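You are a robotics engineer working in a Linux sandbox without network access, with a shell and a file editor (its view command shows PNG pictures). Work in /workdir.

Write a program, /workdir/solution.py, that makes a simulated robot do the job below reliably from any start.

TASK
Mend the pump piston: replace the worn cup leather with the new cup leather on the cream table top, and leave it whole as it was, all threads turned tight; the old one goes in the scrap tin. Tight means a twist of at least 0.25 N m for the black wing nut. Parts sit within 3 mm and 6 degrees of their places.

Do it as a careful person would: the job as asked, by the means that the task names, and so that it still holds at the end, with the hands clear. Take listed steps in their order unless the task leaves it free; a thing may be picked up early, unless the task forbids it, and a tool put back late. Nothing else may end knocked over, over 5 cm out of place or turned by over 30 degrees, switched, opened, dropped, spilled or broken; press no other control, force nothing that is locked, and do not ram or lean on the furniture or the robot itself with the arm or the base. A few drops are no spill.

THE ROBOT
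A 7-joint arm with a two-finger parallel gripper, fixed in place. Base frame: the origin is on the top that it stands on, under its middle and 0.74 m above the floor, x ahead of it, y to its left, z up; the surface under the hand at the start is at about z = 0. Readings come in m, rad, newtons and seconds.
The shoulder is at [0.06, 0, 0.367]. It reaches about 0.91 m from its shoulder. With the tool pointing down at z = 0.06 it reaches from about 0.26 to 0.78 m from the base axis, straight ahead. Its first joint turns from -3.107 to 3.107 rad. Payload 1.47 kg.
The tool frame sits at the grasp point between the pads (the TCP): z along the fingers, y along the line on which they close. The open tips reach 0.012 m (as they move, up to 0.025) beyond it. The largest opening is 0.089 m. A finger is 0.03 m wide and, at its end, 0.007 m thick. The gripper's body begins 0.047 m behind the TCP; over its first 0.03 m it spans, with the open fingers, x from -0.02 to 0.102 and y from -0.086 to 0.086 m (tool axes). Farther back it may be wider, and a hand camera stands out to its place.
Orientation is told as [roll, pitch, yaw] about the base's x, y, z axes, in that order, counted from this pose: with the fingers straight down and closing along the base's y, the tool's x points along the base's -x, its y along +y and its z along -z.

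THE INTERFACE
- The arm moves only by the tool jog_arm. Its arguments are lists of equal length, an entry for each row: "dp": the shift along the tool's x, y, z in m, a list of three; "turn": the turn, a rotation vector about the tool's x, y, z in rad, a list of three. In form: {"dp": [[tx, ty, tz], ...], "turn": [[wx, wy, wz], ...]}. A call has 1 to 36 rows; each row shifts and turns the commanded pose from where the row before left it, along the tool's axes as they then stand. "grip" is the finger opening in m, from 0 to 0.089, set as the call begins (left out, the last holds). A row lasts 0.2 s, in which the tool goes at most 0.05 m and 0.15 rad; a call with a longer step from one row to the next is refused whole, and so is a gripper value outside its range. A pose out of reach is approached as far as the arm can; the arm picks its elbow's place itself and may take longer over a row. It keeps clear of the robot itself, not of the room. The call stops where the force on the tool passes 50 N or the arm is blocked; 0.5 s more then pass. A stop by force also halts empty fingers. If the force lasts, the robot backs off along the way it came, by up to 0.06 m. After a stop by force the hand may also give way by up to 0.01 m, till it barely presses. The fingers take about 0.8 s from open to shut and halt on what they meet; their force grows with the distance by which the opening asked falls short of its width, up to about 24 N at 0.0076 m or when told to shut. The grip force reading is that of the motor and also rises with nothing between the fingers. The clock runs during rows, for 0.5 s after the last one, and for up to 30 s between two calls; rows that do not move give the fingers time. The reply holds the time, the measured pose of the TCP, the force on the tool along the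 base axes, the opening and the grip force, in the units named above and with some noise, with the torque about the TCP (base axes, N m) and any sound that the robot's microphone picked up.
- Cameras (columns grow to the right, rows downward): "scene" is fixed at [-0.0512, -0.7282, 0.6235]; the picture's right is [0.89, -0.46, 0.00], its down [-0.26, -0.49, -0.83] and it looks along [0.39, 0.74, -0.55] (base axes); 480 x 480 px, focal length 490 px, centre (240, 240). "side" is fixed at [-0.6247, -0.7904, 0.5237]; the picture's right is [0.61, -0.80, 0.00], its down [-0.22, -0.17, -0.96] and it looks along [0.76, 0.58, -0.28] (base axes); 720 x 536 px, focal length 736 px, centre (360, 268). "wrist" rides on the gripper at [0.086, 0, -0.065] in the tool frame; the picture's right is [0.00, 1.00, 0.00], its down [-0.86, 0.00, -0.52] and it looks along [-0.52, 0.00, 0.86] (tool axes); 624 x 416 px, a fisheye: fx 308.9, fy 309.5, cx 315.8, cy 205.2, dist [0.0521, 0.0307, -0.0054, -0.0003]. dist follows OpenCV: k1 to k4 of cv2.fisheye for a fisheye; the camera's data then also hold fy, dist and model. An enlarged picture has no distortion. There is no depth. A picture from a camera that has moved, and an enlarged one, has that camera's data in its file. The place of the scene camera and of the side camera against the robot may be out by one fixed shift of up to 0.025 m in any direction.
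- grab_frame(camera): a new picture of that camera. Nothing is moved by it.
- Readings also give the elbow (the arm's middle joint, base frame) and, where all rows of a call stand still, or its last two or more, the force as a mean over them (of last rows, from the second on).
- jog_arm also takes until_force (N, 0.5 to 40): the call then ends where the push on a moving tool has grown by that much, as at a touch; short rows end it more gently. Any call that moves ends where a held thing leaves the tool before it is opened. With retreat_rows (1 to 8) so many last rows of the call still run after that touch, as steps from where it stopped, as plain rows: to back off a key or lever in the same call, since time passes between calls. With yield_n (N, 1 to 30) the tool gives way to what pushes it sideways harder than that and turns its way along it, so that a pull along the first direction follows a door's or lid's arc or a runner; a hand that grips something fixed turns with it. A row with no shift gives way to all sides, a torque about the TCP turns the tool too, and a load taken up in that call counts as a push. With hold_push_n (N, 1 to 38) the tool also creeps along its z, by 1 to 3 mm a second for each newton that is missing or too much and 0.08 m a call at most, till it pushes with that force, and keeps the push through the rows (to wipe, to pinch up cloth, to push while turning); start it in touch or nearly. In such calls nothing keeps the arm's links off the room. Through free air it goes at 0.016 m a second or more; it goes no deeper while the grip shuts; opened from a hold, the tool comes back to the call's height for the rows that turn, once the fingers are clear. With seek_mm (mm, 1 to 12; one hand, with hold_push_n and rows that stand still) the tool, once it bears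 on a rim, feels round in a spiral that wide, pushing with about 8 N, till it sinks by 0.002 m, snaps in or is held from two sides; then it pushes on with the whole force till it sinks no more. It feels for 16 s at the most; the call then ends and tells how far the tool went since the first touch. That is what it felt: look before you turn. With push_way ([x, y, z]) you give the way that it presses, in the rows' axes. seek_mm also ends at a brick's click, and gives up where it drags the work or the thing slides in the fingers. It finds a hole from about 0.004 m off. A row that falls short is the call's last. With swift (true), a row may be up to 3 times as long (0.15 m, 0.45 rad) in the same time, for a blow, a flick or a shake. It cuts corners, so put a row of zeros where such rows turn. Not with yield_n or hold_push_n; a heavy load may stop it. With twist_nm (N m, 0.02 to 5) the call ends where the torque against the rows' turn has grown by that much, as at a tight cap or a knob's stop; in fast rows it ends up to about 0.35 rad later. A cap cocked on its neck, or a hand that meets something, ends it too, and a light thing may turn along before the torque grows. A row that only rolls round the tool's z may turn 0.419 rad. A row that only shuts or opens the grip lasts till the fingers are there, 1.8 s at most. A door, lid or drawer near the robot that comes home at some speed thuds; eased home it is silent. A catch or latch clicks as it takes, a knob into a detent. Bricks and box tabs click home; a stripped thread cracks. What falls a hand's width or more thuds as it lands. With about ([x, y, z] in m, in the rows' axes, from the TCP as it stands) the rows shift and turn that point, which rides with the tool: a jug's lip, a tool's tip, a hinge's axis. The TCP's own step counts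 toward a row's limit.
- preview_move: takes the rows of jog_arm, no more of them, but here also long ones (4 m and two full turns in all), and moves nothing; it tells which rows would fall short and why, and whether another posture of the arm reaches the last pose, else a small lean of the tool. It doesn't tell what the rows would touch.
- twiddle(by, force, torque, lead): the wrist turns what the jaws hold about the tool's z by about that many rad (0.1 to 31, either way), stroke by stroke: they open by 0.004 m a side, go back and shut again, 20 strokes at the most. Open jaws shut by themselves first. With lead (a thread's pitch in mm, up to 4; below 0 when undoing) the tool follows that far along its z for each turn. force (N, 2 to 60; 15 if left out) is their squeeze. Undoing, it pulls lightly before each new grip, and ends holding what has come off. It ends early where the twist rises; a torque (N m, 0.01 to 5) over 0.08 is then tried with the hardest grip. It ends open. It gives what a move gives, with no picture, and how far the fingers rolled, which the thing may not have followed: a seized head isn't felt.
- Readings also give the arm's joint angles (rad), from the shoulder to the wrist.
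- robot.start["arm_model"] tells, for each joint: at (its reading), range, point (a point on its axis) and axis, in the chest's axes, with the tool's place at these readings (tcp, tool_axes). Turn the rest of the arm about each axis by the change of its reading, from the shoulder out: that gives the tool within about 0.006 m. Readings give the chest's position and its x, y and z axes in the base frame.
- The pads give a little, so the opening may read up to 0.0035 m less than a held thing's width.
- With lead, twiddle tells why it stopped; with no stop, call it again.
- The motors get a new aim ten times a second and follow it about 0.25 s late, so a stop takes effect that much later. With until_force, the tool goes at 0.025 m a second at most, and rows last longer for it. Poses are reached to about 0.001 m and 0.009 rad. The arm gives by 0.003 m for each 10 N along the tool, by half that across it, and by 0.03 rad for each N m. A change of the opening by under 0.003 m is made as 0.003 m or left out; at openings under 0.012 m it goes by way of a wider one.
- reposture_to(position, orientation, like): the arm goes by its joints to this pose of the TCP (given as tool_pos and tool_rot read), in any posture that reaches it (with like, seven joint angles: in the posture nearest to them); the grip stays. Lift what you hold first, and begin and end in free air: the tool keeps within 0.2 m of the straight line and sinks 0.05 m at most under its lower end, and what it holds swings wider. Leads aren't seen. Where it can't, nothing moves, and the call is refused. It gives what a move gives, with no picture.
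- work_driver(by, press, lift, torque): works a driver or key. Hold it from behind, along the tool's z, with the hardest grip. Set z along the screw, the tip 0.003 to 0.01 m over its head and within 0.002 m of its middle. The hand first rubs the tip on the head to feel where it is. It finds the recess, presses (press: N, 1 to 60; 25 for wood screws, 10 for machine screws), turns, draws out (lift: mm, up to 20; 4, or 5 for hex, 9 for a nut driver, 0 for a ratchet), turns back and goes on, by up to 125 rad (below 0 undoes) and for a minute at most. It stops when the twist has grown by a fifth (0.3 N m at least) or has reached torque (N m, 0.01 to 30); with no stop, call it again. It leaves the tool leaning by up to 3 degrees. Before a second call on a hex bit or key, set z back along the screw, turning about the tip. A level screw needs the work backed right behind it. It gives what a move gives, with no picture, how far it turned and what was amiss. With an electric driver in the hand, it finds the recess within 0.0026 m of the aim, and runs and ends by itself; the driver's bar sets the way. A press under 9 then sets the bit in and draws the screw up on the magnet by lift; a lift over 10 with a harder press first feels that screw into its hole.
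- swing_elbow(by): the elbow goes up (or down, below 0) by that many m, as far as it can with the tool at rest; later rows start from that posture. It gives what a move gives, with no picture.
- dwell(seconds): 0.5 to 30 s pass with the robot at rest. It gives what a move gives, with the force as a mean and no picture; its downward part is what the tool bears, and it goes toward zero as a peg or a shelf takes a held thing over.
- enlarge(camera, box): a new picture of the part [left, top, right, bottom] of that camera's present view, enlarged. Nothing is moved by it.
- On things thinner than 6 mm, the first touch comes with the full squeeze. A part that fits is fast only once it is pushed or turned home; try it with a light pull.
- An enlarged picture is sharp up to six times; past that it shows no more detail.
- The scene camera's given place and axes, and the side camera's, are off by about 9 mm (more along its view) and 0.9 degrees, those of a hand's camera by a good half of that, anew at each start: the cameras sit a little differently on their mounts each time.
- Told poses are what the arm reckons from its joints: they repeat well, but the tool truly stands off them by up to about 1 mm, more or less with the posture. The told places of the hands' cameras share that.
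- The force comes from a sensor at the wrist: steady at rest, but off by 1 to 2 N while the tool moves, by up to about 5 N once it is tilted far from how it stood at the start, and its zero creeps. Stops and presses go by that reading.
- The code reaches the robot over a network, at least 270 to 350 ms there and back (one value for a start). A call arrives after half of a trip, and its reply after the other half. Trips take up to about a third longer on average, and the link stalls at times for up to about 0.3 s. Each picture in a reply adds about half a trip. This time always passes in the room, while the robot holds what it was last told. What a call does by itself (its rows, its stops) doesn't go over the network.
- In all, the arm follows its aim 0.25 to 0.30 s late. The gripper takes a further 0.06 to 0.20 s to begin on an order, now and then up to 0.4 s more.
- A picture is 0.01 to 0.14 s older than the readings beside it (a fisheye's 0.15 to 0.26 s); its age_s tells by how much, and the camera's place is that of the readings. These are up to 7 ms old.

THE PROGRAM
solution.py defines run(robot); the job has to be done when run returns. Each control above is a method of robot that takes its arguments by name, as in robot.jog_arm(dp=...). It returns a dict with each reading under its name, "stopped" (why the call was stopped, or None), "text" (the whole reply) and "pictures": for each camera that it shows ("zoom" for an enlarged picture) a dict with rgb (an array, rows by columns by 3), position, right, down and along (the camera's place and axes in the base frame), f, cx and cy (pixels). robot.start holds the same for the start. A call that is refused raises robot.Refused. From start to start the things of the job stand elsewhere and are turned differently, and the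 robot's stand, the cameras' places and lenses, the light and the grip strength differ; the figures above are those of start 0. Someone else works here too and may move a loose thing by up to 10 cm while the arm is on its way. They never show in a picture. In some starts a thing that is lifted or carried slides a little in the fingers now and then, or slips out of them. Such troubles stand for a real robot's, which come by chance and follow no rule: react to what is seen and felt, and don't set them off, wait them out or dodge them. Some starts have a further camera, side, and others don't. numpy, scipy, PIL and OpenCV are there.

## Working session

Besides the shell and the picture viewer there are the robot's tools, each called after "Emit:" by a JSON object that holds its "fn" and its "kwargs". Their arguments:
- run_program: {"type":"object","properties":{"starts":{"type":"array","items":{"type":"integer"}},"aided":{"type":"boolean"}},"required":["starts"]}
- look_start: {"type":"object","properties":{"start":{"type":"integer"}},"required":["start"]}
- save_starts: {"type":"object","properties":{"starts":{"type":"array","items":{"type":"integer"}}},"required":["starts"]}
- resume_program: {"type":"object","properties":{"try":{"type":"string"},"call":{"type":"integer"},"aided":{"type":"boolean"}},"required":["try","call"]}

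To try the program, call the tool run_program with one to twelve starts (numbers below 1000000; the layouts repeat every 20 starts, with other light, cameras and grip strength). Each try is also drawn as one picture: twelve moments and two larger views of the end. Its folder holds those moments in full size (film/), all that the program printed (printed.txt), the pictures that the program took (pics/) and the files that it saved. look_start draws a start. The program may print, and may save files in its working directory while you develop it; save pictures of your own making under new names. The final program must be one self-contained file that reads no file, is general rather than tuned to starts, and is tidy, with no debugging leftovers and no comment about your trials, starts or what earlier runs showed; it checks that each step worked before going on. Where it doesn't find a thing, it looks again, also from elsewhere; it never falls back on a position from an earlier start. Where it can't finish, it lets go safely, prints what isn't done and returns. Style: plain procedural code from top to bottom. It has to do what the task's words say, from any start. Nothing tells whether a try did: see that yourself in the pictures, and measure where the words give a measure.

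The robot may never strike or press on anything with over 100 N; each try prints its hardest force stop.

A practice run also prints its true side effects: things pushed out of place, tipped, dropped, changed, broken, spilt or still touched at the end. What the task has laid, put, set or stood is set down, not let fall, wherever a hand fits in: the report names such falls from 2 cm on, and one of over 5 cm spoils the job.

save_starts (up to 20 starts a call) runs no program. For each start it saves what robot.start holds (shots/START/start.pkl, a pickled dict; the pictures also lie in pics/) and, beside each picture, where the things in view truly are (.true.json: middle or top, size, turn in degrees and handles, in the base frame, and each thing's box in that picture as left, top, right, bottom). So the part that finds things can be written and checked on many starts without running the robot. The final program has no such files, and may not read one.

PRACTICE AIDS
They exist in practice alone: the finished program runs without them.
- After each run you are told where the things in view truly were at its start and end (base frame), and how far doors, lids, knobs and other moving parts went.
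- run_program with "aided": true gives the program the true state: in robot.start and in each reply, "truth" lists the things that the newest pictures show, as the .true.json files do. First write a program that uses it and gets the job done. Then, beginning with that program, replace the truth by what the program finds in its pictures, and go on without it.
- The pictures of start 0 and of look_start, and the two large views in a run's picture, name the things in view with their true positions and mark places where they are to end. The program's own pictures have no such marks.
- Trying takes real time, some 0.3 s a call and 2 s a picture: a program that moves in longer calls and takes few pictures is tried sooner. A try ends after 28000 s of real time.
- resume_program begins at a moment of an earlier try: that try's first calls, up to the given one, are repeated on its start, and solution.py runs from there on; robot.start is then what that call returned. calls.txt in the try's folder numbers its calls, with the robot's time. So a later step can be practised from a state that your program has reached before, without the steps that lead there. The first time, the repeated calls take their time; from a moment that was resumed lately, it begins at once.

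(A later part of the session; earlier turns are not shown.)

View /tmp/m.png

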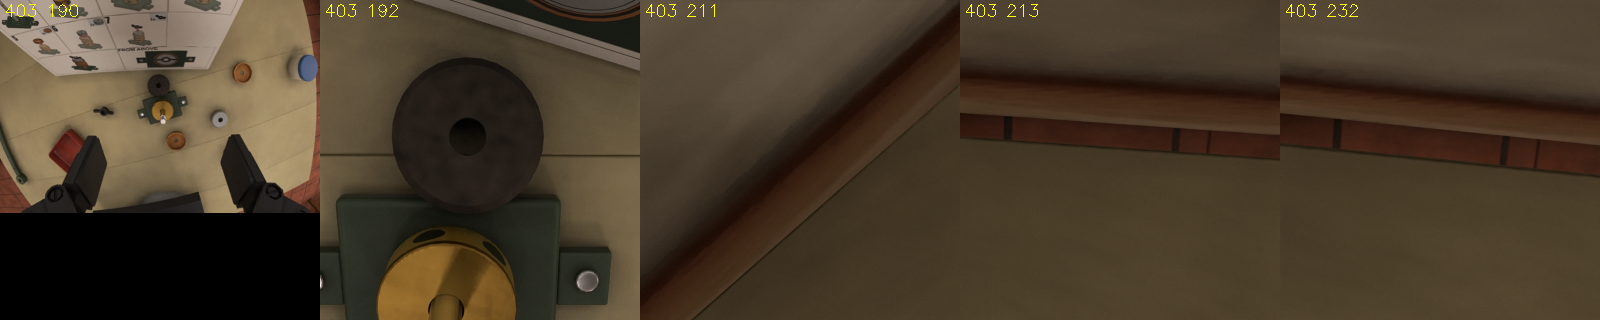

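```bash
cd /workdir && cp dev/main.py dev/main_v11.py && diff dev/main.py solution.py && echo same && sed -n 1,420p dev/main.py
```

```text
same
"""Mend the pump piston: take it apart, swap the worn cup leather for the new one and screw it together again.

All things are found with the wrist camera: roughly by colour, then exactly by fitting their outlines.
A hand pose is a TCP position, a heading (where the camera side points) and a lean (fingers toward that side).
"""
from types import SimpleNamespace

import cv2
import numpy as np
from scipy.optimize import least_squares, minimize
from scipy.spatial.transform import Rotation

UP = np.array([0.0, 0.0, 1.0])
FLAT = np.array([1.0, 1.0, 0.0])
DOWNWARD = np.diag([-1.0, 1.0, -1.0])
SHOULDER = np.array([0.06, 0.0, 0.0])
WRIST = 0.247           # from the TCP back to the wrist
REST = [0.0] * 6

CARRY = 0.18            # TCP height at which a held part clears the rod
HIGH = 0.32             # TCP height that clears everything on the table
NEARBY = 0.63           # within this distance of the shoulder the hand moves at full speed
ROD_TOP = 0.112
THREAD_START = 0.108    # height of the nut's foot where its thread takes
HALF_PITCH = 0.000875
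HUB_FLAT = np.pi / 8    # the hub has flats at this angle to the wings
TIGHT = 0.7             # N m
TIN_FLOOR = 0.004
CREAM = 0.24            # how much yellower than grey the table is, on a log scale
WIDE = 0.072            # finger opening that clears every part
LEANS = (-0.45, -0.3, -0.15, 0.0, 0.15, 0.3, 0.45)
LEAN_RANGE = (-0.45, 1.0)   # the hand clears the table between these
STEEP = 0.6             # past this lean the hand has to point straight away from the base
SURVEYS = [(0.42, (-1.35, -0.72, -0.09, 0.54, 1.17)), (0.52, (-1.9, -1.05, -0.4, 0.25, 0.9, 1.7))]

st = SimpleNamespace()


class Unfinished(Exception):
    """A step could not be done."""


# ---------------------------------------------------------------- the things

def turned(*rings):
    """Corner points of a round convex solid with the given (radius, height) rings."""
    a = np.linspace(0, 2 * np.pi, 48, endpoint=False)
    return np.vstack([np.c_[r * np.cos(a), r * np.sin(a), np.full_like(a, z)] for r, z in rings])


def slab(x, y, corner, z):
    """Corner points of a level rectangle with round corners."""
    a = np.linspace(0, 2 * np.pi, 24, endpoint=False) + np.pi / 24
    return np.c_[np.sign(np.cos(a)) * (x - corner) + corner * np.cos(a),
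                 np.sign(np.sin(a)) * (y - corner) + corner * np.sin(a), np.full_like(a, z)]


def solid_thing(name, height, radius, from_above, from_below=(), pattern=()):
    """A thing's shape is a list of convex solids, the nearer ones first: one list for each end it is seen from.
    Its place is its foot, under its middle; it lies turned by yaw from a resting pose."""
    views = [[solid - height / 2 * UP for solid in solids] for solids in (from_above, from_below or from_above)]
    return SimpleNamespace(name=name, height=height, radius=radius, views=views, pattern=pattern,
                           place=None, yaw=0.0, rest=np.eye(3))


def part(name, shape, colour, width, held, tips, seat, rests):
    """A loose part: its width free and in the grip, the finger tips' height over its foot, its seat on the rod,
    and the (tilt, roll) poses in which it can lie. A pattern is a list of rings: colour, height, inner and outer
    radius, share of the ring in that colour."""
    height = max(solid[:, 2].max() for solid in shape[0])
    pattern = [(colour, 0.8 * height, 0.0, max(width / 2, 0.014), 0.6), ('ground', 0, 0.038, 0.046, 1)]
    item = solid_thing(name, height, 0.028, *shape, pattern)
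    vars(item).update(colour=colour, width=width, held=held, tips=tips, seat=seat, rests=rests, fallen=False)
    return item


def disc_shape(height, groove=None):
    """A chamfered disc with a bore, and perhaps a groove between two heights."""
    def face(z):
        return [turned((0.0066, z)), turned((0.0215, z))]

    if groove is None:
        body = [turned((0.0215, 0), (0.0235, 0.002), (0.0235, height - 0.002), (0.0215, height))]
        return face(height) + body, face(0) + body
    low, high = turned((0.0235, groove[0])), turned((0.0235, groove[1]))
    lower = turned((0.0215, 0), (0.0235, 0.002), (0.0235, groove[0]))
    upper = turned((0.0235, groove[1]), (0.0235, height - 0.002), (0.0215, height))
    return face(height) + [upper, low, lower], face(0) + [lower, high, upper]


def make_things():
    """The shapes, colours and grips of the piston, its parts and the tin."""
    wing = np.array([(x, y, z) for y in (-0.003, 0.003)
                     for x, z in [(0.011, 0.002), (0.027, 0.0063), (0.028, 0.0165), (0.023, 0.019), (0.011, 0.012)]])
    wings, hub = [wing, wing * [-1, 1, 1]], turned((0.0115, 0.012), (0.0115, 0))
    nut = [turned((0.0063, 0.012)), *wings, hub], [turned((0.0063, 0)), hub, *wings]
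    wall = turned((0.028, 0.015), (0.028, 0.003), (0.025, 0))
    cup = [turned((0.0066, 0.004)), turned((0.0255, 0.015)), wall], [turned((0.0066, 0)), turned((0.025, 0)), wall]
    side, over = (np.pi / 2, 0), (np.pi, 0)
    st.nut = part('wing nut', nut, 'black', 0.022, 0.0212, 0.0028, 0.098,
                  [(np.pi / 2, 0.3), (np.pi / 2, -0.3), (2.45, 0), over])
    st.keeper = part('iron keeper', disc_shape(0.024), 'grey', 0.046, 0.0458, 0.0135, 0.074, [side])
    st.upper = part('upper leather', cup, 'tan', 0.056, 0.051, 0.006, 0.070, [side, over])
    st.spacer = part('brass spacer', disc_shape(0.026, (0.009, 0.015)), 'brass', 0.046, 0.0458, 0.0135, 0.044,
                     [side, over])
    st.worn = part('worn leather', cup, 'dark', 0.056, 0.051, 0.007, 0.040, [side, over])
    st.new = part('new leather', cup, 'tan', 0.056, 0.051, 0.007, 0.040, [side, over])
    st.parts = [st.nut, st.keeper, st.upper, st.spacer, st.worn, st.new]
    st.tin = solid_thing('scrap tin', 0.035, 0.08, [slab(0.062, 0.052, 0.009, 0.035), slab(0.065, 0.055, 0.012, 0.035)],
                         pattern=[('red', 0.02, 0, 0.064, 0.95), ('table', 0, 0.095, 0.105, 1)])
    stack = [turned((0.005, 0.112), (0.006, 0.111)), *[solid + st.nut.seat * UP for solid in (*wings, hub)],
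             turned((0.0215, 0.098)), turned((0.0235, 0.096)), turned((0.028, 0.085), (0.028, 0.0725)),
             turned((0.028, 0.055), (0.028, 0.0425)), turned((0.026, 0.04), (0.026, 0.018))]
    st.piston = solid_thing('piston', 0.18, 0.028, stack,
                            pattern=[('green', 0.016, 0.028, 0.04, 0.5), ('tan', 0.08, 0.02, 0.03, 0.15),
                                     ('grey', 0.1, 0, 0.02, 0.8), ('table', 0, 0.08, 0.09, 0.9)])


def half_height(thing, axes):
    """How far a thing's middle is above its lowest point when it lies along these axes."""
    return -min((solid @ axes[2]).min() for solid in thing.views[0])


def tilt(item):
    return np.arccos(np.clip(item.rest[2, 2], -1, 1))


# ---------------------------------------------------------------- geometry and motion

def wrap(angle, period=2 * np.pi):
    return (angle + period / 2) % period - period / 2


def rotation(vector):
    return Rotation.from_rotvec(vector).as_matrix()


def apart(a, b):
    """Level distance."""
    return np.linalg.norm((a - b)[..., :2], axis=-1)


def azimuth(point):
    return np.arctan2(point[..., 1] - SHOULDER[1], point[..., 0] - SHOULDER[0])


def around(angle, radius, z):
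    return SHOULDER + [radius * np.cos(angle), radius * np.sin(angle), z]


def at_height(point, z):
    return point * FLAT + z * UP


def hand_axes(heading, lean=0.0):
    """The tool's axes, as columns."""
    return rotation((heading + np.pi) * UP) @ DOWNWARD @ rotation([0, lean, 0])


def tips_beyond(opening):
    """How far the finger tips reach past the TCP; they swing on an arc."""
    return np.sqrt(0.055 ** 2 - (opening / 2 - 0.009) ** 2) - 0.03


def hand_spheres(opening):
    """The hand as spheres: x, y, z in the tool's axes and radius."""
    half, tips = opening / 2, tips_beyond(opening)
    finger = [(0.01, half + 0.004, tips - 0.005, 0.005), (-0.01, half + 0.004, tips - 0.005, 0.005),
              (0.008, half + 0.008, tips - 0.03, 0.009), (-0.008, half + 0.008, tips - 0.03, 0.009),
              (0, half + 0.024, -0.045, 0.018), (0, 0.05, -0.075, 0.026), (0.08, 0.02, -0.07, 0.024)]
    return np.array([*finger, *(np.array(finger) * [1, -1, 1, 1]), (0.04, 0, -0.075, 0.028),
                     (0, 0, -0.12, 0.045), (0, 0, -0.2, 0.055)])


def note(reply):
    """Keep the readings of a reply; tell whether the call ran to its end."""
    st.reply = reply
    st.pos = np.array(reply['tool_pos'])
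    st.axes = Rotation.from_euler('xyz', reply['tool_rot']).as_matrix() @ DOWNWARD
    st.opening = reply['gripper_width']
    roughly = azimuth(st.pos) - reply['joint angles'][6]
    st.heading = roughly + wrap(np.arctan2(st.axes[0, 1], -st.axes[1, 1]) - roughly)
    st.lean = np.arctan2(st.axes[2, 0], -st.axes[2, 2])
    return not reply.get('stopped')


def jog(rows, **options):
    """Run rows of [shift, turn] in the tool's axes."""
    rows = np.array(rows, float)
    for first in range(0, len(rows), 36):
        some = rows[first:first + 36]
        if not note(st.robot.jog_arm(dp=some[:, :3].tolist(), turn=some[:, 3:].tolist(), **options)):
            return False
    return True


def jog_warily(rows, **options):
    """Run rows by feel, and step back from whatever stops them."""
    start = st.pos
    if jog(rows, until_force=10, **options):
        return True
    back = (start - st.pos) @ st.axes
    jog([[*(0.03 * back / max(np.linalg.norm(back), 0.03)), 0, 0, 0]])
    return False


def set_grip(opening):
    jog([REST] * 2, grip=opening)


def line_to(goal, shares):
    """Points of a nearly straight way to a goal; it keeps off the base and passes in front of it."""
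    ends, straight = np.array([st.pos, goal]), st.pos + np.outer(shares, goal - st.pos)
    sides = np.interp(shares, [0, 1], azimuth(ends))
    least = np.interp(shares, [0, 1], np.minimum(apart(ends, SHOULDER), 0.32))
    return np.array([*map(around, sides, np.maximum(apart(straight, SHOULDER), least), straight[:, 2])])


def wound_up():
    """Tell whether the shoulder or the wrist has turned over, which leaves its joints little room."""
    joints = st.reply['joint angles']
    return abs(joints[2]) > 1.4 or abs(joints[4]) > 2.2 or joints[5] < -0.5


def lift_elbow():
    """Bring the elbow back up if it has wandered to one side."""
    side = azimuth(st.pos - WRIST * st.axes[:, 2])
    if abs((st.reply['elbow'] - SHOULDER) @ [-np.sin(side), np.cos(side), 0]) > 0.12 and not wound_up():
        note(st.robot.swing_elbow(by=0.3))


def outreach(points, axes):
    """How far the hand stands out from the shoulder on its way through some poses, in each level direction."""
    spheres = hand_spheres(WIDE)
    centres = points[:, None] + spheres[:, :3] @ axes.transpose(0, 2, 1)
    return ((centres - SHOULDER) @ turned((1, 0)).T + spheres[:, 3:]).max((0, 1))


def rows_to(goal, heading, lean, step):
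    """Rows that lead to a hand pose in shifts no longer than a step, and the hand's outreach on the way."""
    swings = st.heading - azimuth(st.pos), heading - azimuth(goal)
    slant = Rotation.from_matrix(hand_axes(st.heading, st.lean).T @ st.axes).as_rotvec()

    def poses(count):
        shares = np.linspace(0, 1, count + 1)
        points = line_to(goal, shares)
        headings = azimuth(points) + np.interp(shares, [0, 1], swings)
        leans = np.interp(shares, [0, 1], [st.lean, lean])
        return points, np.array([*map(hand_axes, headings, leans)]) @ rotation(np.outer(1 - shares, slant))

    def rows(points, axes):
        back = axes[:-1].transpose(0, 2, 1)
        shifts = (back @ np.diff(points, axis=0)[..., None])[..., 0]
        return np.c_[shifts, Rotation.from_matrix(back @ axes[1:]).as_rotvec()]

    fine = rows(*poses(40))
    count = 40 * max(np.linalg.norm(fine[:, :3], axis=1).max() / step, np.linalg.norm(fine[:, 3:], axis=1).max() / 0.13)
    return [*rows(*poses(int(count) + 1)), REST], outreach(*poses(40))


def move(goal, heading=None, lean=None, step=0.04, **options):
    """Go to a hand pose, in shorter steps if the arm falls behind; tell whether nothing stopped the move.
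    Farther out than it has been, where there may be a wall, the hand goes by feel."""
    heading = st.heading if heading is None else heading
    lean = st.lean if lean is None else lean
    for share in (1, 0.5, 0.25):
        rows, reach = rows_to(goal, heading, lean, share * step)
        wary = 'until_force' not in options and (reach > st.explored + 0.004).any()
        if not (jog_warily if wary else jog)(rows, **options):
            return False
        if np.linalg.norm(st.pos - goal) < 0.012:
            st.explored = np.maximum(st.explored, reach)
            break
        lift_elbow()
    return True


def settle(goal, heading, lean):
    """Take out what a longer move has left over."""
    for _ in range(2):
        if np.linalg.norm(st.pos - goal) < 0.0007:
            return
        move(goal, heading, lean)


def feel_to(goal, heading=None, lean=None):
    """Go slowly toward a goal; tell whether something was touched."""
    return not move(goal, heading, lean, step=0.005, until_force=4)


def rise(z=CARRY):
    return st.pos[2] > z - 0.005 or move(at_height(st.pos, z))


def go_to_joints(joints):
    """Take the arm to the given joint angles; tell whether it found a way."""
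    model = st.robot.start['arm_model']
    tcp, axes = np.array(model['tcp']), np.array(model['tool_axes']).T
    for k in reversed(range(7)):
        turn = rotation((joints[k] - model['at'][k]) * np.array(model['axis'][k]))
        tcp, axes = turn @ (tcp - model['point'][k]) + model['point'][k], turn @ axes
    try:
        return note(st.robot.reposture_to(position=(tcp + st.reply['chest position']).tolist(),
                                          orientation=Rotation.from_matrix(axes @ DOWNWARD).as_euler('xyz').tolist(),
                                          like=[float(angle) for angle in joints]))
    except st.robot.Refused:
        return False


def take_working_posture(side, most_swing=1.5):
    """Go high up on one side of the base and straighten the arm, so that the wrist can roll far both ways.
    Where there is no direct way, the wrist turns back while it is unbent and the shoulder while it leans ahead."""
    swing = np.clip(st.heading - azimuth(st.pos), -most_swing, most_swing)
    working = [side, -0.2, 0, 2.0, 0, np.pi - 1.8, -swing]
    rise(HIGH)
    move(around(side, 0.42, 0.42), side + swing, 0.0)
    if go_to_joints(working):
        return
    forearm, _, hand = st.reply['joint angles'][4:]
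    if abs(forearm) > np.pi / 2:
        go_to_joints([side, -0.4, 0, 2.3, forearm, 0, hand])
        go_to_joints([side, -0.4, 0, 2.3, 0, 0, -swing])
    else:
        go_to_joints([side, 0.35, 0, 1.35, 0, 1.9, -swing])
    go_to_joints(working)


def go_over(goal, heading, lean, **options):
    """Go to a pose over whatever is tall on the way; tell whether nothing stopped the move."""
    way = line_to(goal, np.linspace(0, 1, 30))
    between = way[(apart(way, st.pos) > 0.05) & (apart(way, goal) > 0.05) & (apart(way, st.rod) > 0.15)]
    if len(between) and free_space(between - 0.04 * UP).min() < 0.005 and min(st.pos[2], goal[2]) < HIGH - 0.01:
        if not (rise(HIGH) and move(at_height(goal, max(goal[2], HIGH)), heading, lean)):
            return False
    return move(goal, heading, lean, **options)


def travel(goal, heading, lean=0.0, **options):
    """Go to a pose at carrying height or above, with the arm in a good posture; tell whether the hand got there."""
    rise()
    for again in (False, True):
        if again or wound_up():
            take_working_posture(azimuth(st.pos))
        if lean > STEEP:
            take_working_posture(azimuth(goal), 0.0)
        if not go_over(goal, heading, lean, **options):
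            return False
        if not again:
            lift_elbow()
        if np.linalg.norm(st.pos - goal) < 0.012 and (again or lean > STEEP or not wound_up()):
            return True
    return False


# ---------------------------------------------------------------- pictures

def camera(pic, mount):
    """True place and axes of the wrist camera, given how it sits on its mount (shift and turn)."""
    axes = np.array([pic['right'], pic['down'], pic['along']]).T
    return pic['position'] + axes @ mount[:3], axes @ rotation(mount[3:])


def project(pic, points):
    """Where points show in a wrist picture, plain or enlarged."""
    eye, axes = camera(pic, st.mount)
    x, y, z = np.moveaxis((points - eye) @ axes, -1, 0)
    if 'dist' in pic:
        side = np.hypot(x, y) + 1e-9
        angle = np.minimum(np.arctan2(side, z), 1.5)
        scale = angle * np.polyval([*pic['dist'][::-1], 1], angle ** 2) / side
    else:
        scale = 1 / np.maximum(z, 1e-3)
    return np.stack([pic['cx'] + pic['f'] * x * scale, pic['cy'] + pic.get('fy', pic['f']) * y * scale], -1)


def sample(image, pic, points):
    """What an image of a picture's size holds where the points show; zero outside it."""
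    pixels = project(pic, points).astype(np.float32)
    values = cv2.remap(image, pixels.reshape(-1, pixels.shape[-2], 2), None, cv2.INTER_LINEAR)
    return values.reshape(pixels.shape[:-1] + image.shape[2:])


def picture():
    return st.robot.grab_frame(camera='wrist')['pictures']['wrist']


def close_up(point, radius):
    """An enlarged picture of the surroundings of a point."""
    lens = st.robot.start['pictures']['wrist']
    shift, axes = st.axes @ st.camera_shift, st.axes @ st.camera_axes
    now = dict(lens, position=st.pos + shift, right=axes[:, 0], down=axes[:, 1], along=axes[:, 2])
    pixels = project(now, point + radius * np.vstack([axes.T[:2], -axes.T[:2]]))
    size = np.array(lens['rgb'].shape[1::-1])
    corners = np.r_[np.clip(pixels.min(0), 0, size - 40), np.clip(pixels.max(0), 40, size)]
    return st.robot.enlarge(camera='wrist', box=[int(v) for v in corners])['pictures']['zoom']


def tints(pic):
    """Redness, yellowness and lightness of each pixel, on a log scale."""
    log = np.log(cv2.GaussianBlur(pic['rgb'].astype(np.float32), (0, 0), 1.0) + 3)
    return np.dstack([log[..., 0] - log[..., 1], log[..., 1] - log[..., 2], log.mean(2)])


def learn_table_colour(pics):
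    """Note the cream of the table top in the present light: it makes up most of what is bright near the base."""
    near = np.array([around(a, r, 0) for a in np.arange(-1.5, 1.3, 0.04) for r in np.arange(0.2, 0.52, 0.01)])
    red, yellow, light = np.vstack([sample(tints(pic), pic, near) for pic in pics]).T
    bright = light >= np.median(light[light > 1])
    st.table = np.median(red[bright]), np.median(yellow[bright])


def colours(pic):
    """Masks of the colours that matter, judged against the table's colour."""
    red, yellow, light = np.moveaxis(tints(pic), -1, 0)
    red, yellow = (red - st.table[0]) / CREAM, (yellow - st.table[1]) / CREAM
    cream = (abs(red) < 0.45) & (yellow > -0.33) & (yellow < 0.5)
    light = light - (np.median(light[cream]) if cream.any() else 0)
    table = cream & (light > -1.1)
    scarlet = (red > 1.2) & (yellow < 0.4)
    masks = dict(table=table, thing=~table, red=scarlet, ground=table | scarlet,
```

```bash
cd /workdir && sed -n 420,820p dev/main.py
```

```text
    masks = dict(table=table, thing=~table, red=scarlet, ground=table | scarlet,
                 solid=~table & (red < 0.45) & ((yellow < 0.5) | (red < 0)),
                 tan=(red > 0.6) & (yellow > 0.5 * red) & (yellow < 1.7 * red),
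                 brass=(yellow > 0.9) & (yellow > 1.7 * red) & (red > -0.1),
                 green=(red < -0.3) & (yellow > -0.8) & (light < -0.2),
                 grey=(yellow < -0.5) & (abs(red) < 0.7),
                 black=~table & (yellow < -0.2) & (abs(red) < 0.9) & (light < -0.35),
                 dark=(light < -0.9) & (red < 1.1) & (yellow < 0.4))
    return {name: cv2.medianBlur(mask.astype(np.float32), 3) for name, mask in masks.items()}


def candidates(pics, pattern, centre, reach, cell=0.004):
    """Places on the table around a centre that look like a colour pattern, the best first."""
    steps = np.arange(-reach, reach, cell)
    grid = centre * FLAT + np.dstack(np.meshgrid(steps, steps, [0.0]))
    scores = []
    for pic in pics:
        masks, score = colours(pic), 1.0
        for colour, z, inner, outer, share in pattern:
            size = int(outer / cell)
            radii = np.hypot(*np.mgrid[-size:size + 1, -size:size + 1]) * cell
            ring = ((radii >= inner) & (radii <= outer)).astype(np.float32)
            shown = cv2.filter2D(sample(masks[colour] * ~st.fingers, pic, grid + z * UP), -1, ring / ring.sum())
            score = score * (np.minimum(shown / share, 1) + 0.1 * shown) / 1.1
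        scores.append(score)
    score = np.max(scores, 0) + 0.3 * np.sum(scores, 0)
    score[(apart(grid, SHOULDER) > 0.85) | (apart(grid, SHOULDER) < 0.16) | (abs(azimuth(grid)) > 2.3)] = 0
    found = []
    while len(found) < 8 and score.max() > 0.35:
        found.append(grid.reshape(-1, 3)[score.argmax()])
        score[apart(grid, found[-1]) < 0.02 + 1.2 * pattern[0][3]] = 0
    return found


def outline(pic, solids):
    """Points on the visible outlines of convex solids, and the doubled direction of their normals in the picture."""
    points, normals, hulls = [], [], []
    for solid in solids:
        pixels = project(pic, solid).astype(np.float32)
        a = cv2.convexHull(pixels, returnPoints=False)[:, 0]
        b = np.roll(a, -1)
        run_up = np.r_[0, np.cumsum(np.linalg.norm(solid[b] - solid[a], axis=1))]
        marks = np.arange(0, run_up[-1], 0.0015)
        k = np.searchsorted(run_up, marks, 'right') - 1
        spots = solid[a[k]] + (solid[b[k]] - solid[a[k]]) * ((marks - run_up[k]) / np.diff(run_up)[k])[:, None]
        seen = np.array([all(cv2.pointPolygonTest(hull, tuple(pixel), True) < -1.5 for hull in hulls)
                         for pixel in project(pic, spots)])
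        twice = 2 * np.arctan2(*(pixels[b[k]] - pixels[a[k]]).T[::-1])
        points.append(spots[seen])
        normals.append(-np.c_[np.cos(twice), np.sin(twice)][seen])
        hulls.append(pixels[a])
    return np.vstack(points), np.vstack(normals)


def edges(pic):
    """The doubled direction of each pixel's gradient; its length is near 1 on a clear edge of any contrast."""
    log = cv2.GaussianBlur(np.log(pic['rgb'].astype(np.float32) + 12), (0, 0), 1.3)
    dy, dx = np.gradient(log, axis=(0, 1))
    power = (dx * dx + dy * dy).sum(2) + 0.035 ** 2
    return np.dstack([(dx * dx - dy * dy).sum(2) / power, 2 * (dx * dy).sum(2) / power])


def fit(pic, thing, axes, guess, spans, pivot=UP, angles=(0.0,)):
    """Fit a thing's outline to a picture: its middle shifted from the guess by up to the span vectors, its axes
    turned about the pivot by about one of the angles. Gives the middle, the angle and the share of the outline
    that lies on edges."""
    if 'edges' not in pic:
        pic['edges'] = edges(pic)
    sharp = pic['edges']
    soft = cv2.GaussianBlur(sharp, (0, 0), 0.0007 * pic['f'] / np.linalg.norm(guess - pic['position']))

    def placed(place, angle):
        lying = rotation(angle * pivot) @ axes
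        solids = thing.views[int((pic['position'] - place) @ lying[:, 2] < 0)]
        return outline(pic, [solid @ lying.T + place for solid in solids])

    def agreement(field, points, normals):
        return (sample(field, pic, points) * normals).sum(-1).mean(-1)

    spans = np.array(spans)
    lengths = np.linalg.norm(spans, axis=1)
    shares = [np.linspace(-1, 1, 2 * int(np.ceil(length / 0.002)) + 1) for length in lengths]
    shifts = np.stack(np.meshgrid(*shares), -1).reshape(-1, len(spans)) @ spans
    trials = []
    for angle in angles:
        points, normals = placed(guess, angle)
        scores = agreement(soft, points[::3] + shifts[:, None], normals[::3])
        trials.append((scores.max(), angle, guess + shifts[scores.argmax()]))
    _, angle, place = max(trials, key=lambda trial: trial[0])

    freedom = np.c_[0.001 * spans / lengths[:, None], np.zeros(len(spans))]
    if len(angles) > 1:
        freedom = np.vstack([freedom, [0, 0, 0, 0.04]])
    simplex = np.vstack([np.zeros(len(freedom)), 0.7 * np.eye(len(freedom))])
    for field in (soft, sharp):
        points, normals = placed(place, angle)

        def misfit(x):
            change = x @ freedom
            return -agreement(field, (points - place) @ rotation(change[3] * pivot).T + place + change[:3], normals)

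        best = minimize(misfit, simplex[0], method='Nelder-Mead',
                        options=dict(initial_simplex=simplex, xatol=0.03, fatol=0.001))
        place, angle = place + best.x @ freedom[:, :3], angle + best.x @ freedom[:, 3]
    return place, angle, -best.fun


def box(level, depth=0.0):
    """Span vectors for a fit."""
    return [vector for vector in np.diag([level, level, depth]) if vector.any()]


# ---------------------------------------------------------------- room for the hand

def survey(radius, azimuths):
    """Pictures from high above all parts of the table."""
    if wound_up():
        take_working_posture(azimuth(st.pos))
    rise(HIGH)
    pics = []
    for side in sorted(azimuths, reverse=bool(azimuth(st.pos) > 0)):
        move(around(side, radius, 0.42), side, 0.55, grip=0.089)
        pics.append(picture())
    return pics


def map_room(pics):
    """Keep, for each survey picture, how far each pixel is from anything solid and from anything but bare table."""
    masks = [colours(pic) for pic in pics]
    st.fingers = cv2.dilate(np.min([mask['thing'] * (1 - mask['red']) for mask in masks], 0), np.ones((9, 9))) > 0

    def distance(mask):
        blocked = cv2.morphologyEx((mask > 0) * np.uint8(1) * ~st.fingers, cv2.MORPH_OPEN, np.ones((3, 3)))
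        return cv2.distanceTransform(1 - blocked, cv2.DIST_L2, 5)

    st.room = [(pic, np.dstack([~st.fingers, distance(mask['solid']), distance(mask['thing'])]).astype(np.float32))
               for pic, mask in zip(pics, masks)]


def seen_clear(points, layer, unseen):
    """The widest clear cone round each point that any survey picture shows."""
    widest, views = 0.0, 0
    for pic, layers in st.room:
        values = sample(layers, pic, points)
        shown = values[..., 0] > 0.99
        cone = values[..., layer] / pic['f'] * np.linalg.norm(points - pic['position'], axis=-1)
        widest, views = np.maximum(widest, cone * shown), views + shown
    return np.where(views < 2, np.maximum(widest, unseen), widest)


def free_space(points):
    """How far points are from anything solid in the survey pictures."""
    return seen_clear(points, 1, 0.08)


def gap_from(side, over):
    """Distance from a solid, given how far points are beside it and over it."""
    return np.hypot(np.maximum(side, 0), np.maximum(over, 0)) + np.minimum(np.maximum(side, over), 0)


def gap_to(points, place, radius, height):
    """Distance from points to an upright cylinder."""
    return gap_from(apart(points, place) - radius, points[..., 2] - place[2] - height)


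def outside_tin(points):
    """Level distance from the tin's wall; below zero inside it."""
    return (abs((points - st.tin.place) @ rotation(st.tin.yaw * UP))[..., :2] - [0.062, 0.052]).max(-1)


def stance(tcp, spheres, item, headings=None, wish=lambda heading, lean: abs(lean), leans=LEANS):
    """The heading and lean that reach a TCP position at an item with room round the hand and go least against a
    wish; and how poor even that choice is."""
    side = azimuth(tcp)
    swings = np.arange(-2.4, 2.41, 0.15) if headings is None else wrap(np.array(headings) - side)
    choices = np.array([(side + swing, lean) for swing in swings for lean in leans])
    axes = np.array([hand_axes(*choice) for choice in choices])
    centres = tcp + spheres[:, :3] @ axes.transpose(0, 2, 1)
    gaps = [free_space(centres), gap_to(centres, SHOULDER, 0.12, 0.1), gap_to(centres, SHOULDER, 0.08, 0.5),
            gap_to(centres, st.rod, 0.012, ROD_TOP), gap_to(centres, st.rod, 0.036, 0.04),
            gap_from(abs(outside_tin(centres)) - 0.003, centres[..., 2] - st.tin.height)]
    gaps += [gap_to(centres, other.place, other.radius, other.height)
             for other in st.parts if other is not item and other is not st.hand]
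    cramp = (np.maximum(1 - (np.min(gaps, 0) - spheres[:, 3]) / 0.025, 0) ** 2).sum(1)
    wrists = tcp - WRIST * axes[:, :, 2]
    stretch = np.hypot(apart(wrists, SHOULDER) - 0.076, wrists[:, 2] - 0.367)
    strain = np.maximum(stretch - 0.632, 0) + 0.3 * np.maximum(0.225 - apart(wrists, SHOULDER), 0)
    swing = abs(choices[:, 0] - side)
    cost = cramp + 2000 * strain + 8 * wish(*choices.T) + 0.1 * swing + 100 * (swing > 2.6)
    return *choices[cost.argmin()], cost.min()


def landing(spot):
    """The stance for setting the held part down on a spot, as upright as the hand allows."""
    level = np.clip(level_lean(), *LEAN_RANGE)
    if level > STEEP:
        spheres = np.vstack([hand_spheres(WIDE), (-0.076, 0, -WRIST, 0.055)])
        return stance(spot + 0.03 * UP, spheres, None, [azimuth(spot)], lambda heading, lean: 0, [level])
    leans = np.unique(np.clip(level + np.array(LEANS), LEAN_RANGE[0], STEEP))
    return stance(spot + 0.03 * UP, hand_spheres(WIDE), None, None, lambda heading, lean: 4 * abs(lean - level), leans)


def free_spot():
    """A new spot of bare table near the piston where the hand can set its part down and take it up straight."""
    def awkward(spot):
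        return int(landing(spot)[2] + stance(spot + 0.03 * UP, hand_spheres(WIDE), None, leans=[0.0])[2])

    radii = np.arange(0.5, 0.68, 0.03) if level_lean() > STEEP else np.arange(0.29, 0.6, 0.02)
    spots = np.array([around(a, r, 0) for a in np.arange(-1.7, 1.5, 0.05) for r in radii])
    taken = [(thing.place, thing.radius + 0.01) for thing in (st.tin, *st.parts)]
    taken += [(st.rod, 0.06)] + [(spot, 0.05) for spot in st.bad_spots]
    room = np.min([seen_clear(spots, 2, 0.0)] + [apart(spots, place) - radius for place, radius in taken], 0)
    worth = np.minimum(room, 0.13 if tilt(st.hand) > 1 else 0.09) - 0.1 * apart(spots, st.rod)
    return min(spots[np.argsort(-worth)[:120:2]], key=awkward)


# ---------------------------------------------------------------- finding things

def calibrate(views):
    """The rod's place and the camera's seat on its mount that explain where the piston showed in each view."""
    def misfit(x):
        errors = [x[2:5] / 0.005, x[5:] / 0.007]
        for pic, shown in views:
            eye, axes = camera(pic, x[2:])
            error, ray = (np.r_[x[:2], st.piston.height / 2] - eye) @ axes - shown, shown / np.linalg.norm(shown)
            errors.append((error - 0.75 * ray * (error @ ray)) / 0.0002)
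        return np.concatenate(errors)

    best = least_squares(misfit, np.r_[st.rod[:2], st.mount], x_scale=0.001, loss='soft_l1').x
    st.rod, st.mount = np.r_[best[:2], 0], best[2:]


def measure_piston(guess):
    """Look at what may be the piston from above and from all round; tell whether it is the piston."""
    st.rod, st.mount, views = guess, np.zeros(6), []
    for swing, z in [(-2.1, HIGH), (-2.1, 0.155), (-0.7, 0.155), (0.7, 0.155), (2.1, 0.155), (0.0, 0.22)]:
        heading = azimuth(st.rod) + swing
        back = 0.04 if z > 0.2 else 0
        move(at_height(st.rod, z) - back * hand_axes(heading)[:, 0], heading, 0.0)
        pic = close_up(st.rod + 0.065 * UP, 0.085)
        spans = box(0.014, 0.012) if views else box(0.024, 0.006)
        angles = st.nut.yaw + np.array([-0.05, 0.05]) if views else np.arange(0, np.pi, 0.2)
        middle, yaw, score = fit(pic, st.piston, np.eye(3), st.rod + st.piston.height / 2 * UP, spans, UP, angles)
        if score > 0.5:
            eye, axes = camera(pic, st.mount)
            views.append((pic, (middle - eye) @ axes))
            st.nut.yaw = yaw
            calibrate(views)
        elif not views:
            return False
    return len(views) >= 4


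def find_everything():
    """Find the piston, the tin and the new leather; look again from farther out if one is missing."""
    pics = []
    for radius, azimuths in SURVEYS:
        pics += survey(radius, azimuths)
        learn_table_colour(pics)
        map_room(pics)
        if st.worn.place is None and any(map(measure_piston, candidates(pics, st.piston.pattern, SHOULDER, 0.86)[:3])):
            for item in (st.nut, st.keeper, st.upper, st.spacer, st.worn):
                item.place = st.rod + item.seat * UP
        if st.worn.place is not None:
            for thing in (st.tin, st.new):
                thing.place = next(iter(sightings(thing, pics, SHOULDER, 0.86)), None)
        missing = [thing.name for thing in (st.tin, *st.parts) if thing.place is None]
        if not missing:
            return locate(st.tin)
    raise Unfinished('not found: ' + ', '.join(missing))


def sightings(thing, pics, centre, reach):
    """Where pictures show something like a thing, apart from the other parts and the fixed things."""
    spots = candidates(pics, thing.pattern, centre, reach)
    if thing is st.tin or not spots:
        return spots
    others = [st.rod] + [other.place for other in st.parts if other is not thing and other.place is not None]
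    return [spot for spot, room in zip(spots, free_space(np.array(spots) + 0.01 * UP))
            if all(apart(spot, other) > 0.025 for other in others) and (room > 0.003 or over_tin(spot))]


def on_rod(item):
    return apart(item.place, st.rod) < 0.005


def over_tin(spot):
    return st.tin.place is not None and outside_tin(spot) < -0.005


def filled(pic, item, middle, axes):
    """How well a part's colour fills its fitted outline, from 0 to 1; other round things have like outlines."""
    if 'colours' not in pic:
        pic['colours'] = colours(pic)
    inside = middle + 0.75 * item.views[0][-1] @ axes.T
    return min(sample(pic['colours'][item.colour], pic, inside).mean() / 0.4, 1)


def fit_lying(pic, thing, spot, rests):
    """The best fit of a thing that lies near a spot in one of the (tilt, roll) poses: score, place, yaw, pose.
    Dark parts in the tin go by their outline alone, as there is no table round them to judge darkness by."""
    floor = at_height(spot, TIN_FLOOR if thing is not st.tin and over_tin(spot) else 0)
    by_outline = thing is st.tin or over_tin(spot) and thing.colour in ('dark', 'black')
    fits = []
    for angles in rests:
        rest = Rotation.from_euler('XZ', angles).as_matrix()
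        level = abs(rest[2, 2]) > 0.999
        yaws = np.arange(0, np.pi if level else 2 * np.pi, 0.11)
        yaws = yaws[:1] if level and thing is not st.nut and thing is not st.tin else yaws
        lift = (thing.height / 2 if level else half_height(thing, rest)) * UP
        middle, yaw, score = fit(pic, thing, rest, floor + lift, box(0.016), UP, yaws)
        if not by_outline:
            score *= filled(pic, thing, middle, rotation(yaw * UP) @ rest)
        fits.append((score, middle - lift, yaw, rest))
    return max(fits, key=lambda one: one[0])


def look_at(thing, spot):
    """Look closely for a thing near a spot and note how it lies; tell whether it is there."""
    if apart(spot, st.rod) < 0.005:
        return look_on_rod(thing)
    heading, lean, _ = stance(spot + 0.05 * UP, hand_spheres(WIDE), thing)
    if apart(st.pos, spot) < 0.02 and abs(st.lean - lean) < 0.1:
        heading, lean = st.heading, st.lean
    ray = hand_axes(heading, lean)[:, 2]
    travel(spot * FLAT + ray / ray[2] * (CARRY + 0.04 * (thing is st.tin)), heading, lean)
    pic = close_up(at_height(spot, 0.015), thing.radius + 0.03)
    best = fit_lying(pic, thing, spot, [(0, 0)])
    if thing is not st.tin and (thing.fallen or best[0] < 0.45):
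        best = max(best, fit_lying(pic, thing, spot, thing.rests), key=lambda one: one[0])
        if best[0] < 0.55:
            leaning = fit_lying(pic, thing, spot, [(angle, 0) for angle in np.arange(0.15, 3.1, 0.15)])
            best = leaning if leaning[0] > 0.55 else best
    if best[0] < 0.45:
        return False
    thing.place, thing.yaw, thing.rest = best[1:]
    return True


def look_on_rod(item):
    """Look for a part on the rod and note its height; tell whether it is there."""
    travel(at_height(st.rod, CARRY), st.heading if apart(st.pos, st.rod) < 0.02 else azimuth(st.rod) - np.pi / 2)
    guess = st.rod + (item.seat + ROD_TOP + item.height) / 2 * UP
    pic = close_up(guess, 0.058)
    middle, yaw, score = fit(pic, item, np.eye(3), guess, box(0.001, (ROD_TOP - item.seat) / 2),
                             UP, np.arange(0, np.pi, 0.1) if item is st.nut else (0.0,))
    if score * filled(pic, item, middle, np.eye(3)) < 0.45 or middle[2] - item.height / 2 < item.seat - 0.004:
        return False
    item.place, item.yaw, item.rest = at_height(st.rod, middle[2] - item.height / 2), yaw, np.eye(3)
    return True


def locate(thing, doubtful=False):
    """Find a thing anew: where it last was, then round about there, then on the rod and on the whole table.
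    No spot is tried more than twice on the way, and a doubtful last place only at the end."""
    last = thing.place
    tried = [last, last] if doubtful else []

    def among(spots):
        for spot in sorted(spots[:4], key=lambda spot: apart(spot, last)):
            if sum(apart(spot, other) < 0.012 for other in tried) < 2:
                tried.append(spot)
                if look_at(thing, spot):
                    return True
        return False

    if among([last]):
        return
    side = azimuth(last)
    travel(around(side, np.clip(apart(last, SHOULDER), 0.39, 0.6), HIGH), side, 0.3, grip=0.089)
    if among(sightings(thing, [picture()], last, 0.25)) or thing is not st.tin and among([st.rod]):
        return
    for radius, azimuths in SURVEYS:
        if among(sightings(thing, survey(radius, azimuths), SHOULDER, 0.86)):
            return
    if not look_at(thing, last):
        raise Unfinished(f'the {thing.name} was not found')


# ---------------------------------------------------------------- taking and setting down

def holding():
    """Tell whether the part is still between the fingers; if not, note where it left them."""
    item = st.hand
    if item is not None and st.opening < st.grip_width - 0.008:
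        item.place, item.fallen, st.hand = at_height(st.pos, 0), True, None
        set_grip(WIDE)
    return st.hand is not None


def proper_grip(item, heading):
    """Tell whether fingers with this heading would hold a part upright and by its round body."""
    return tilt(item) < 0.1 and (item is not st.nut or abs(np.sin(heading - item.yaw)) < 0.7)


def span(item, heading):
    """A part's width between fingers with this heading."""
    if proper_grip(item, heading):
        return item.width
    return np.ptp(np.vstack(item.views[0]) @ item.rest.T @ hand_axes(heading - item.yaw)[:, 1])
```

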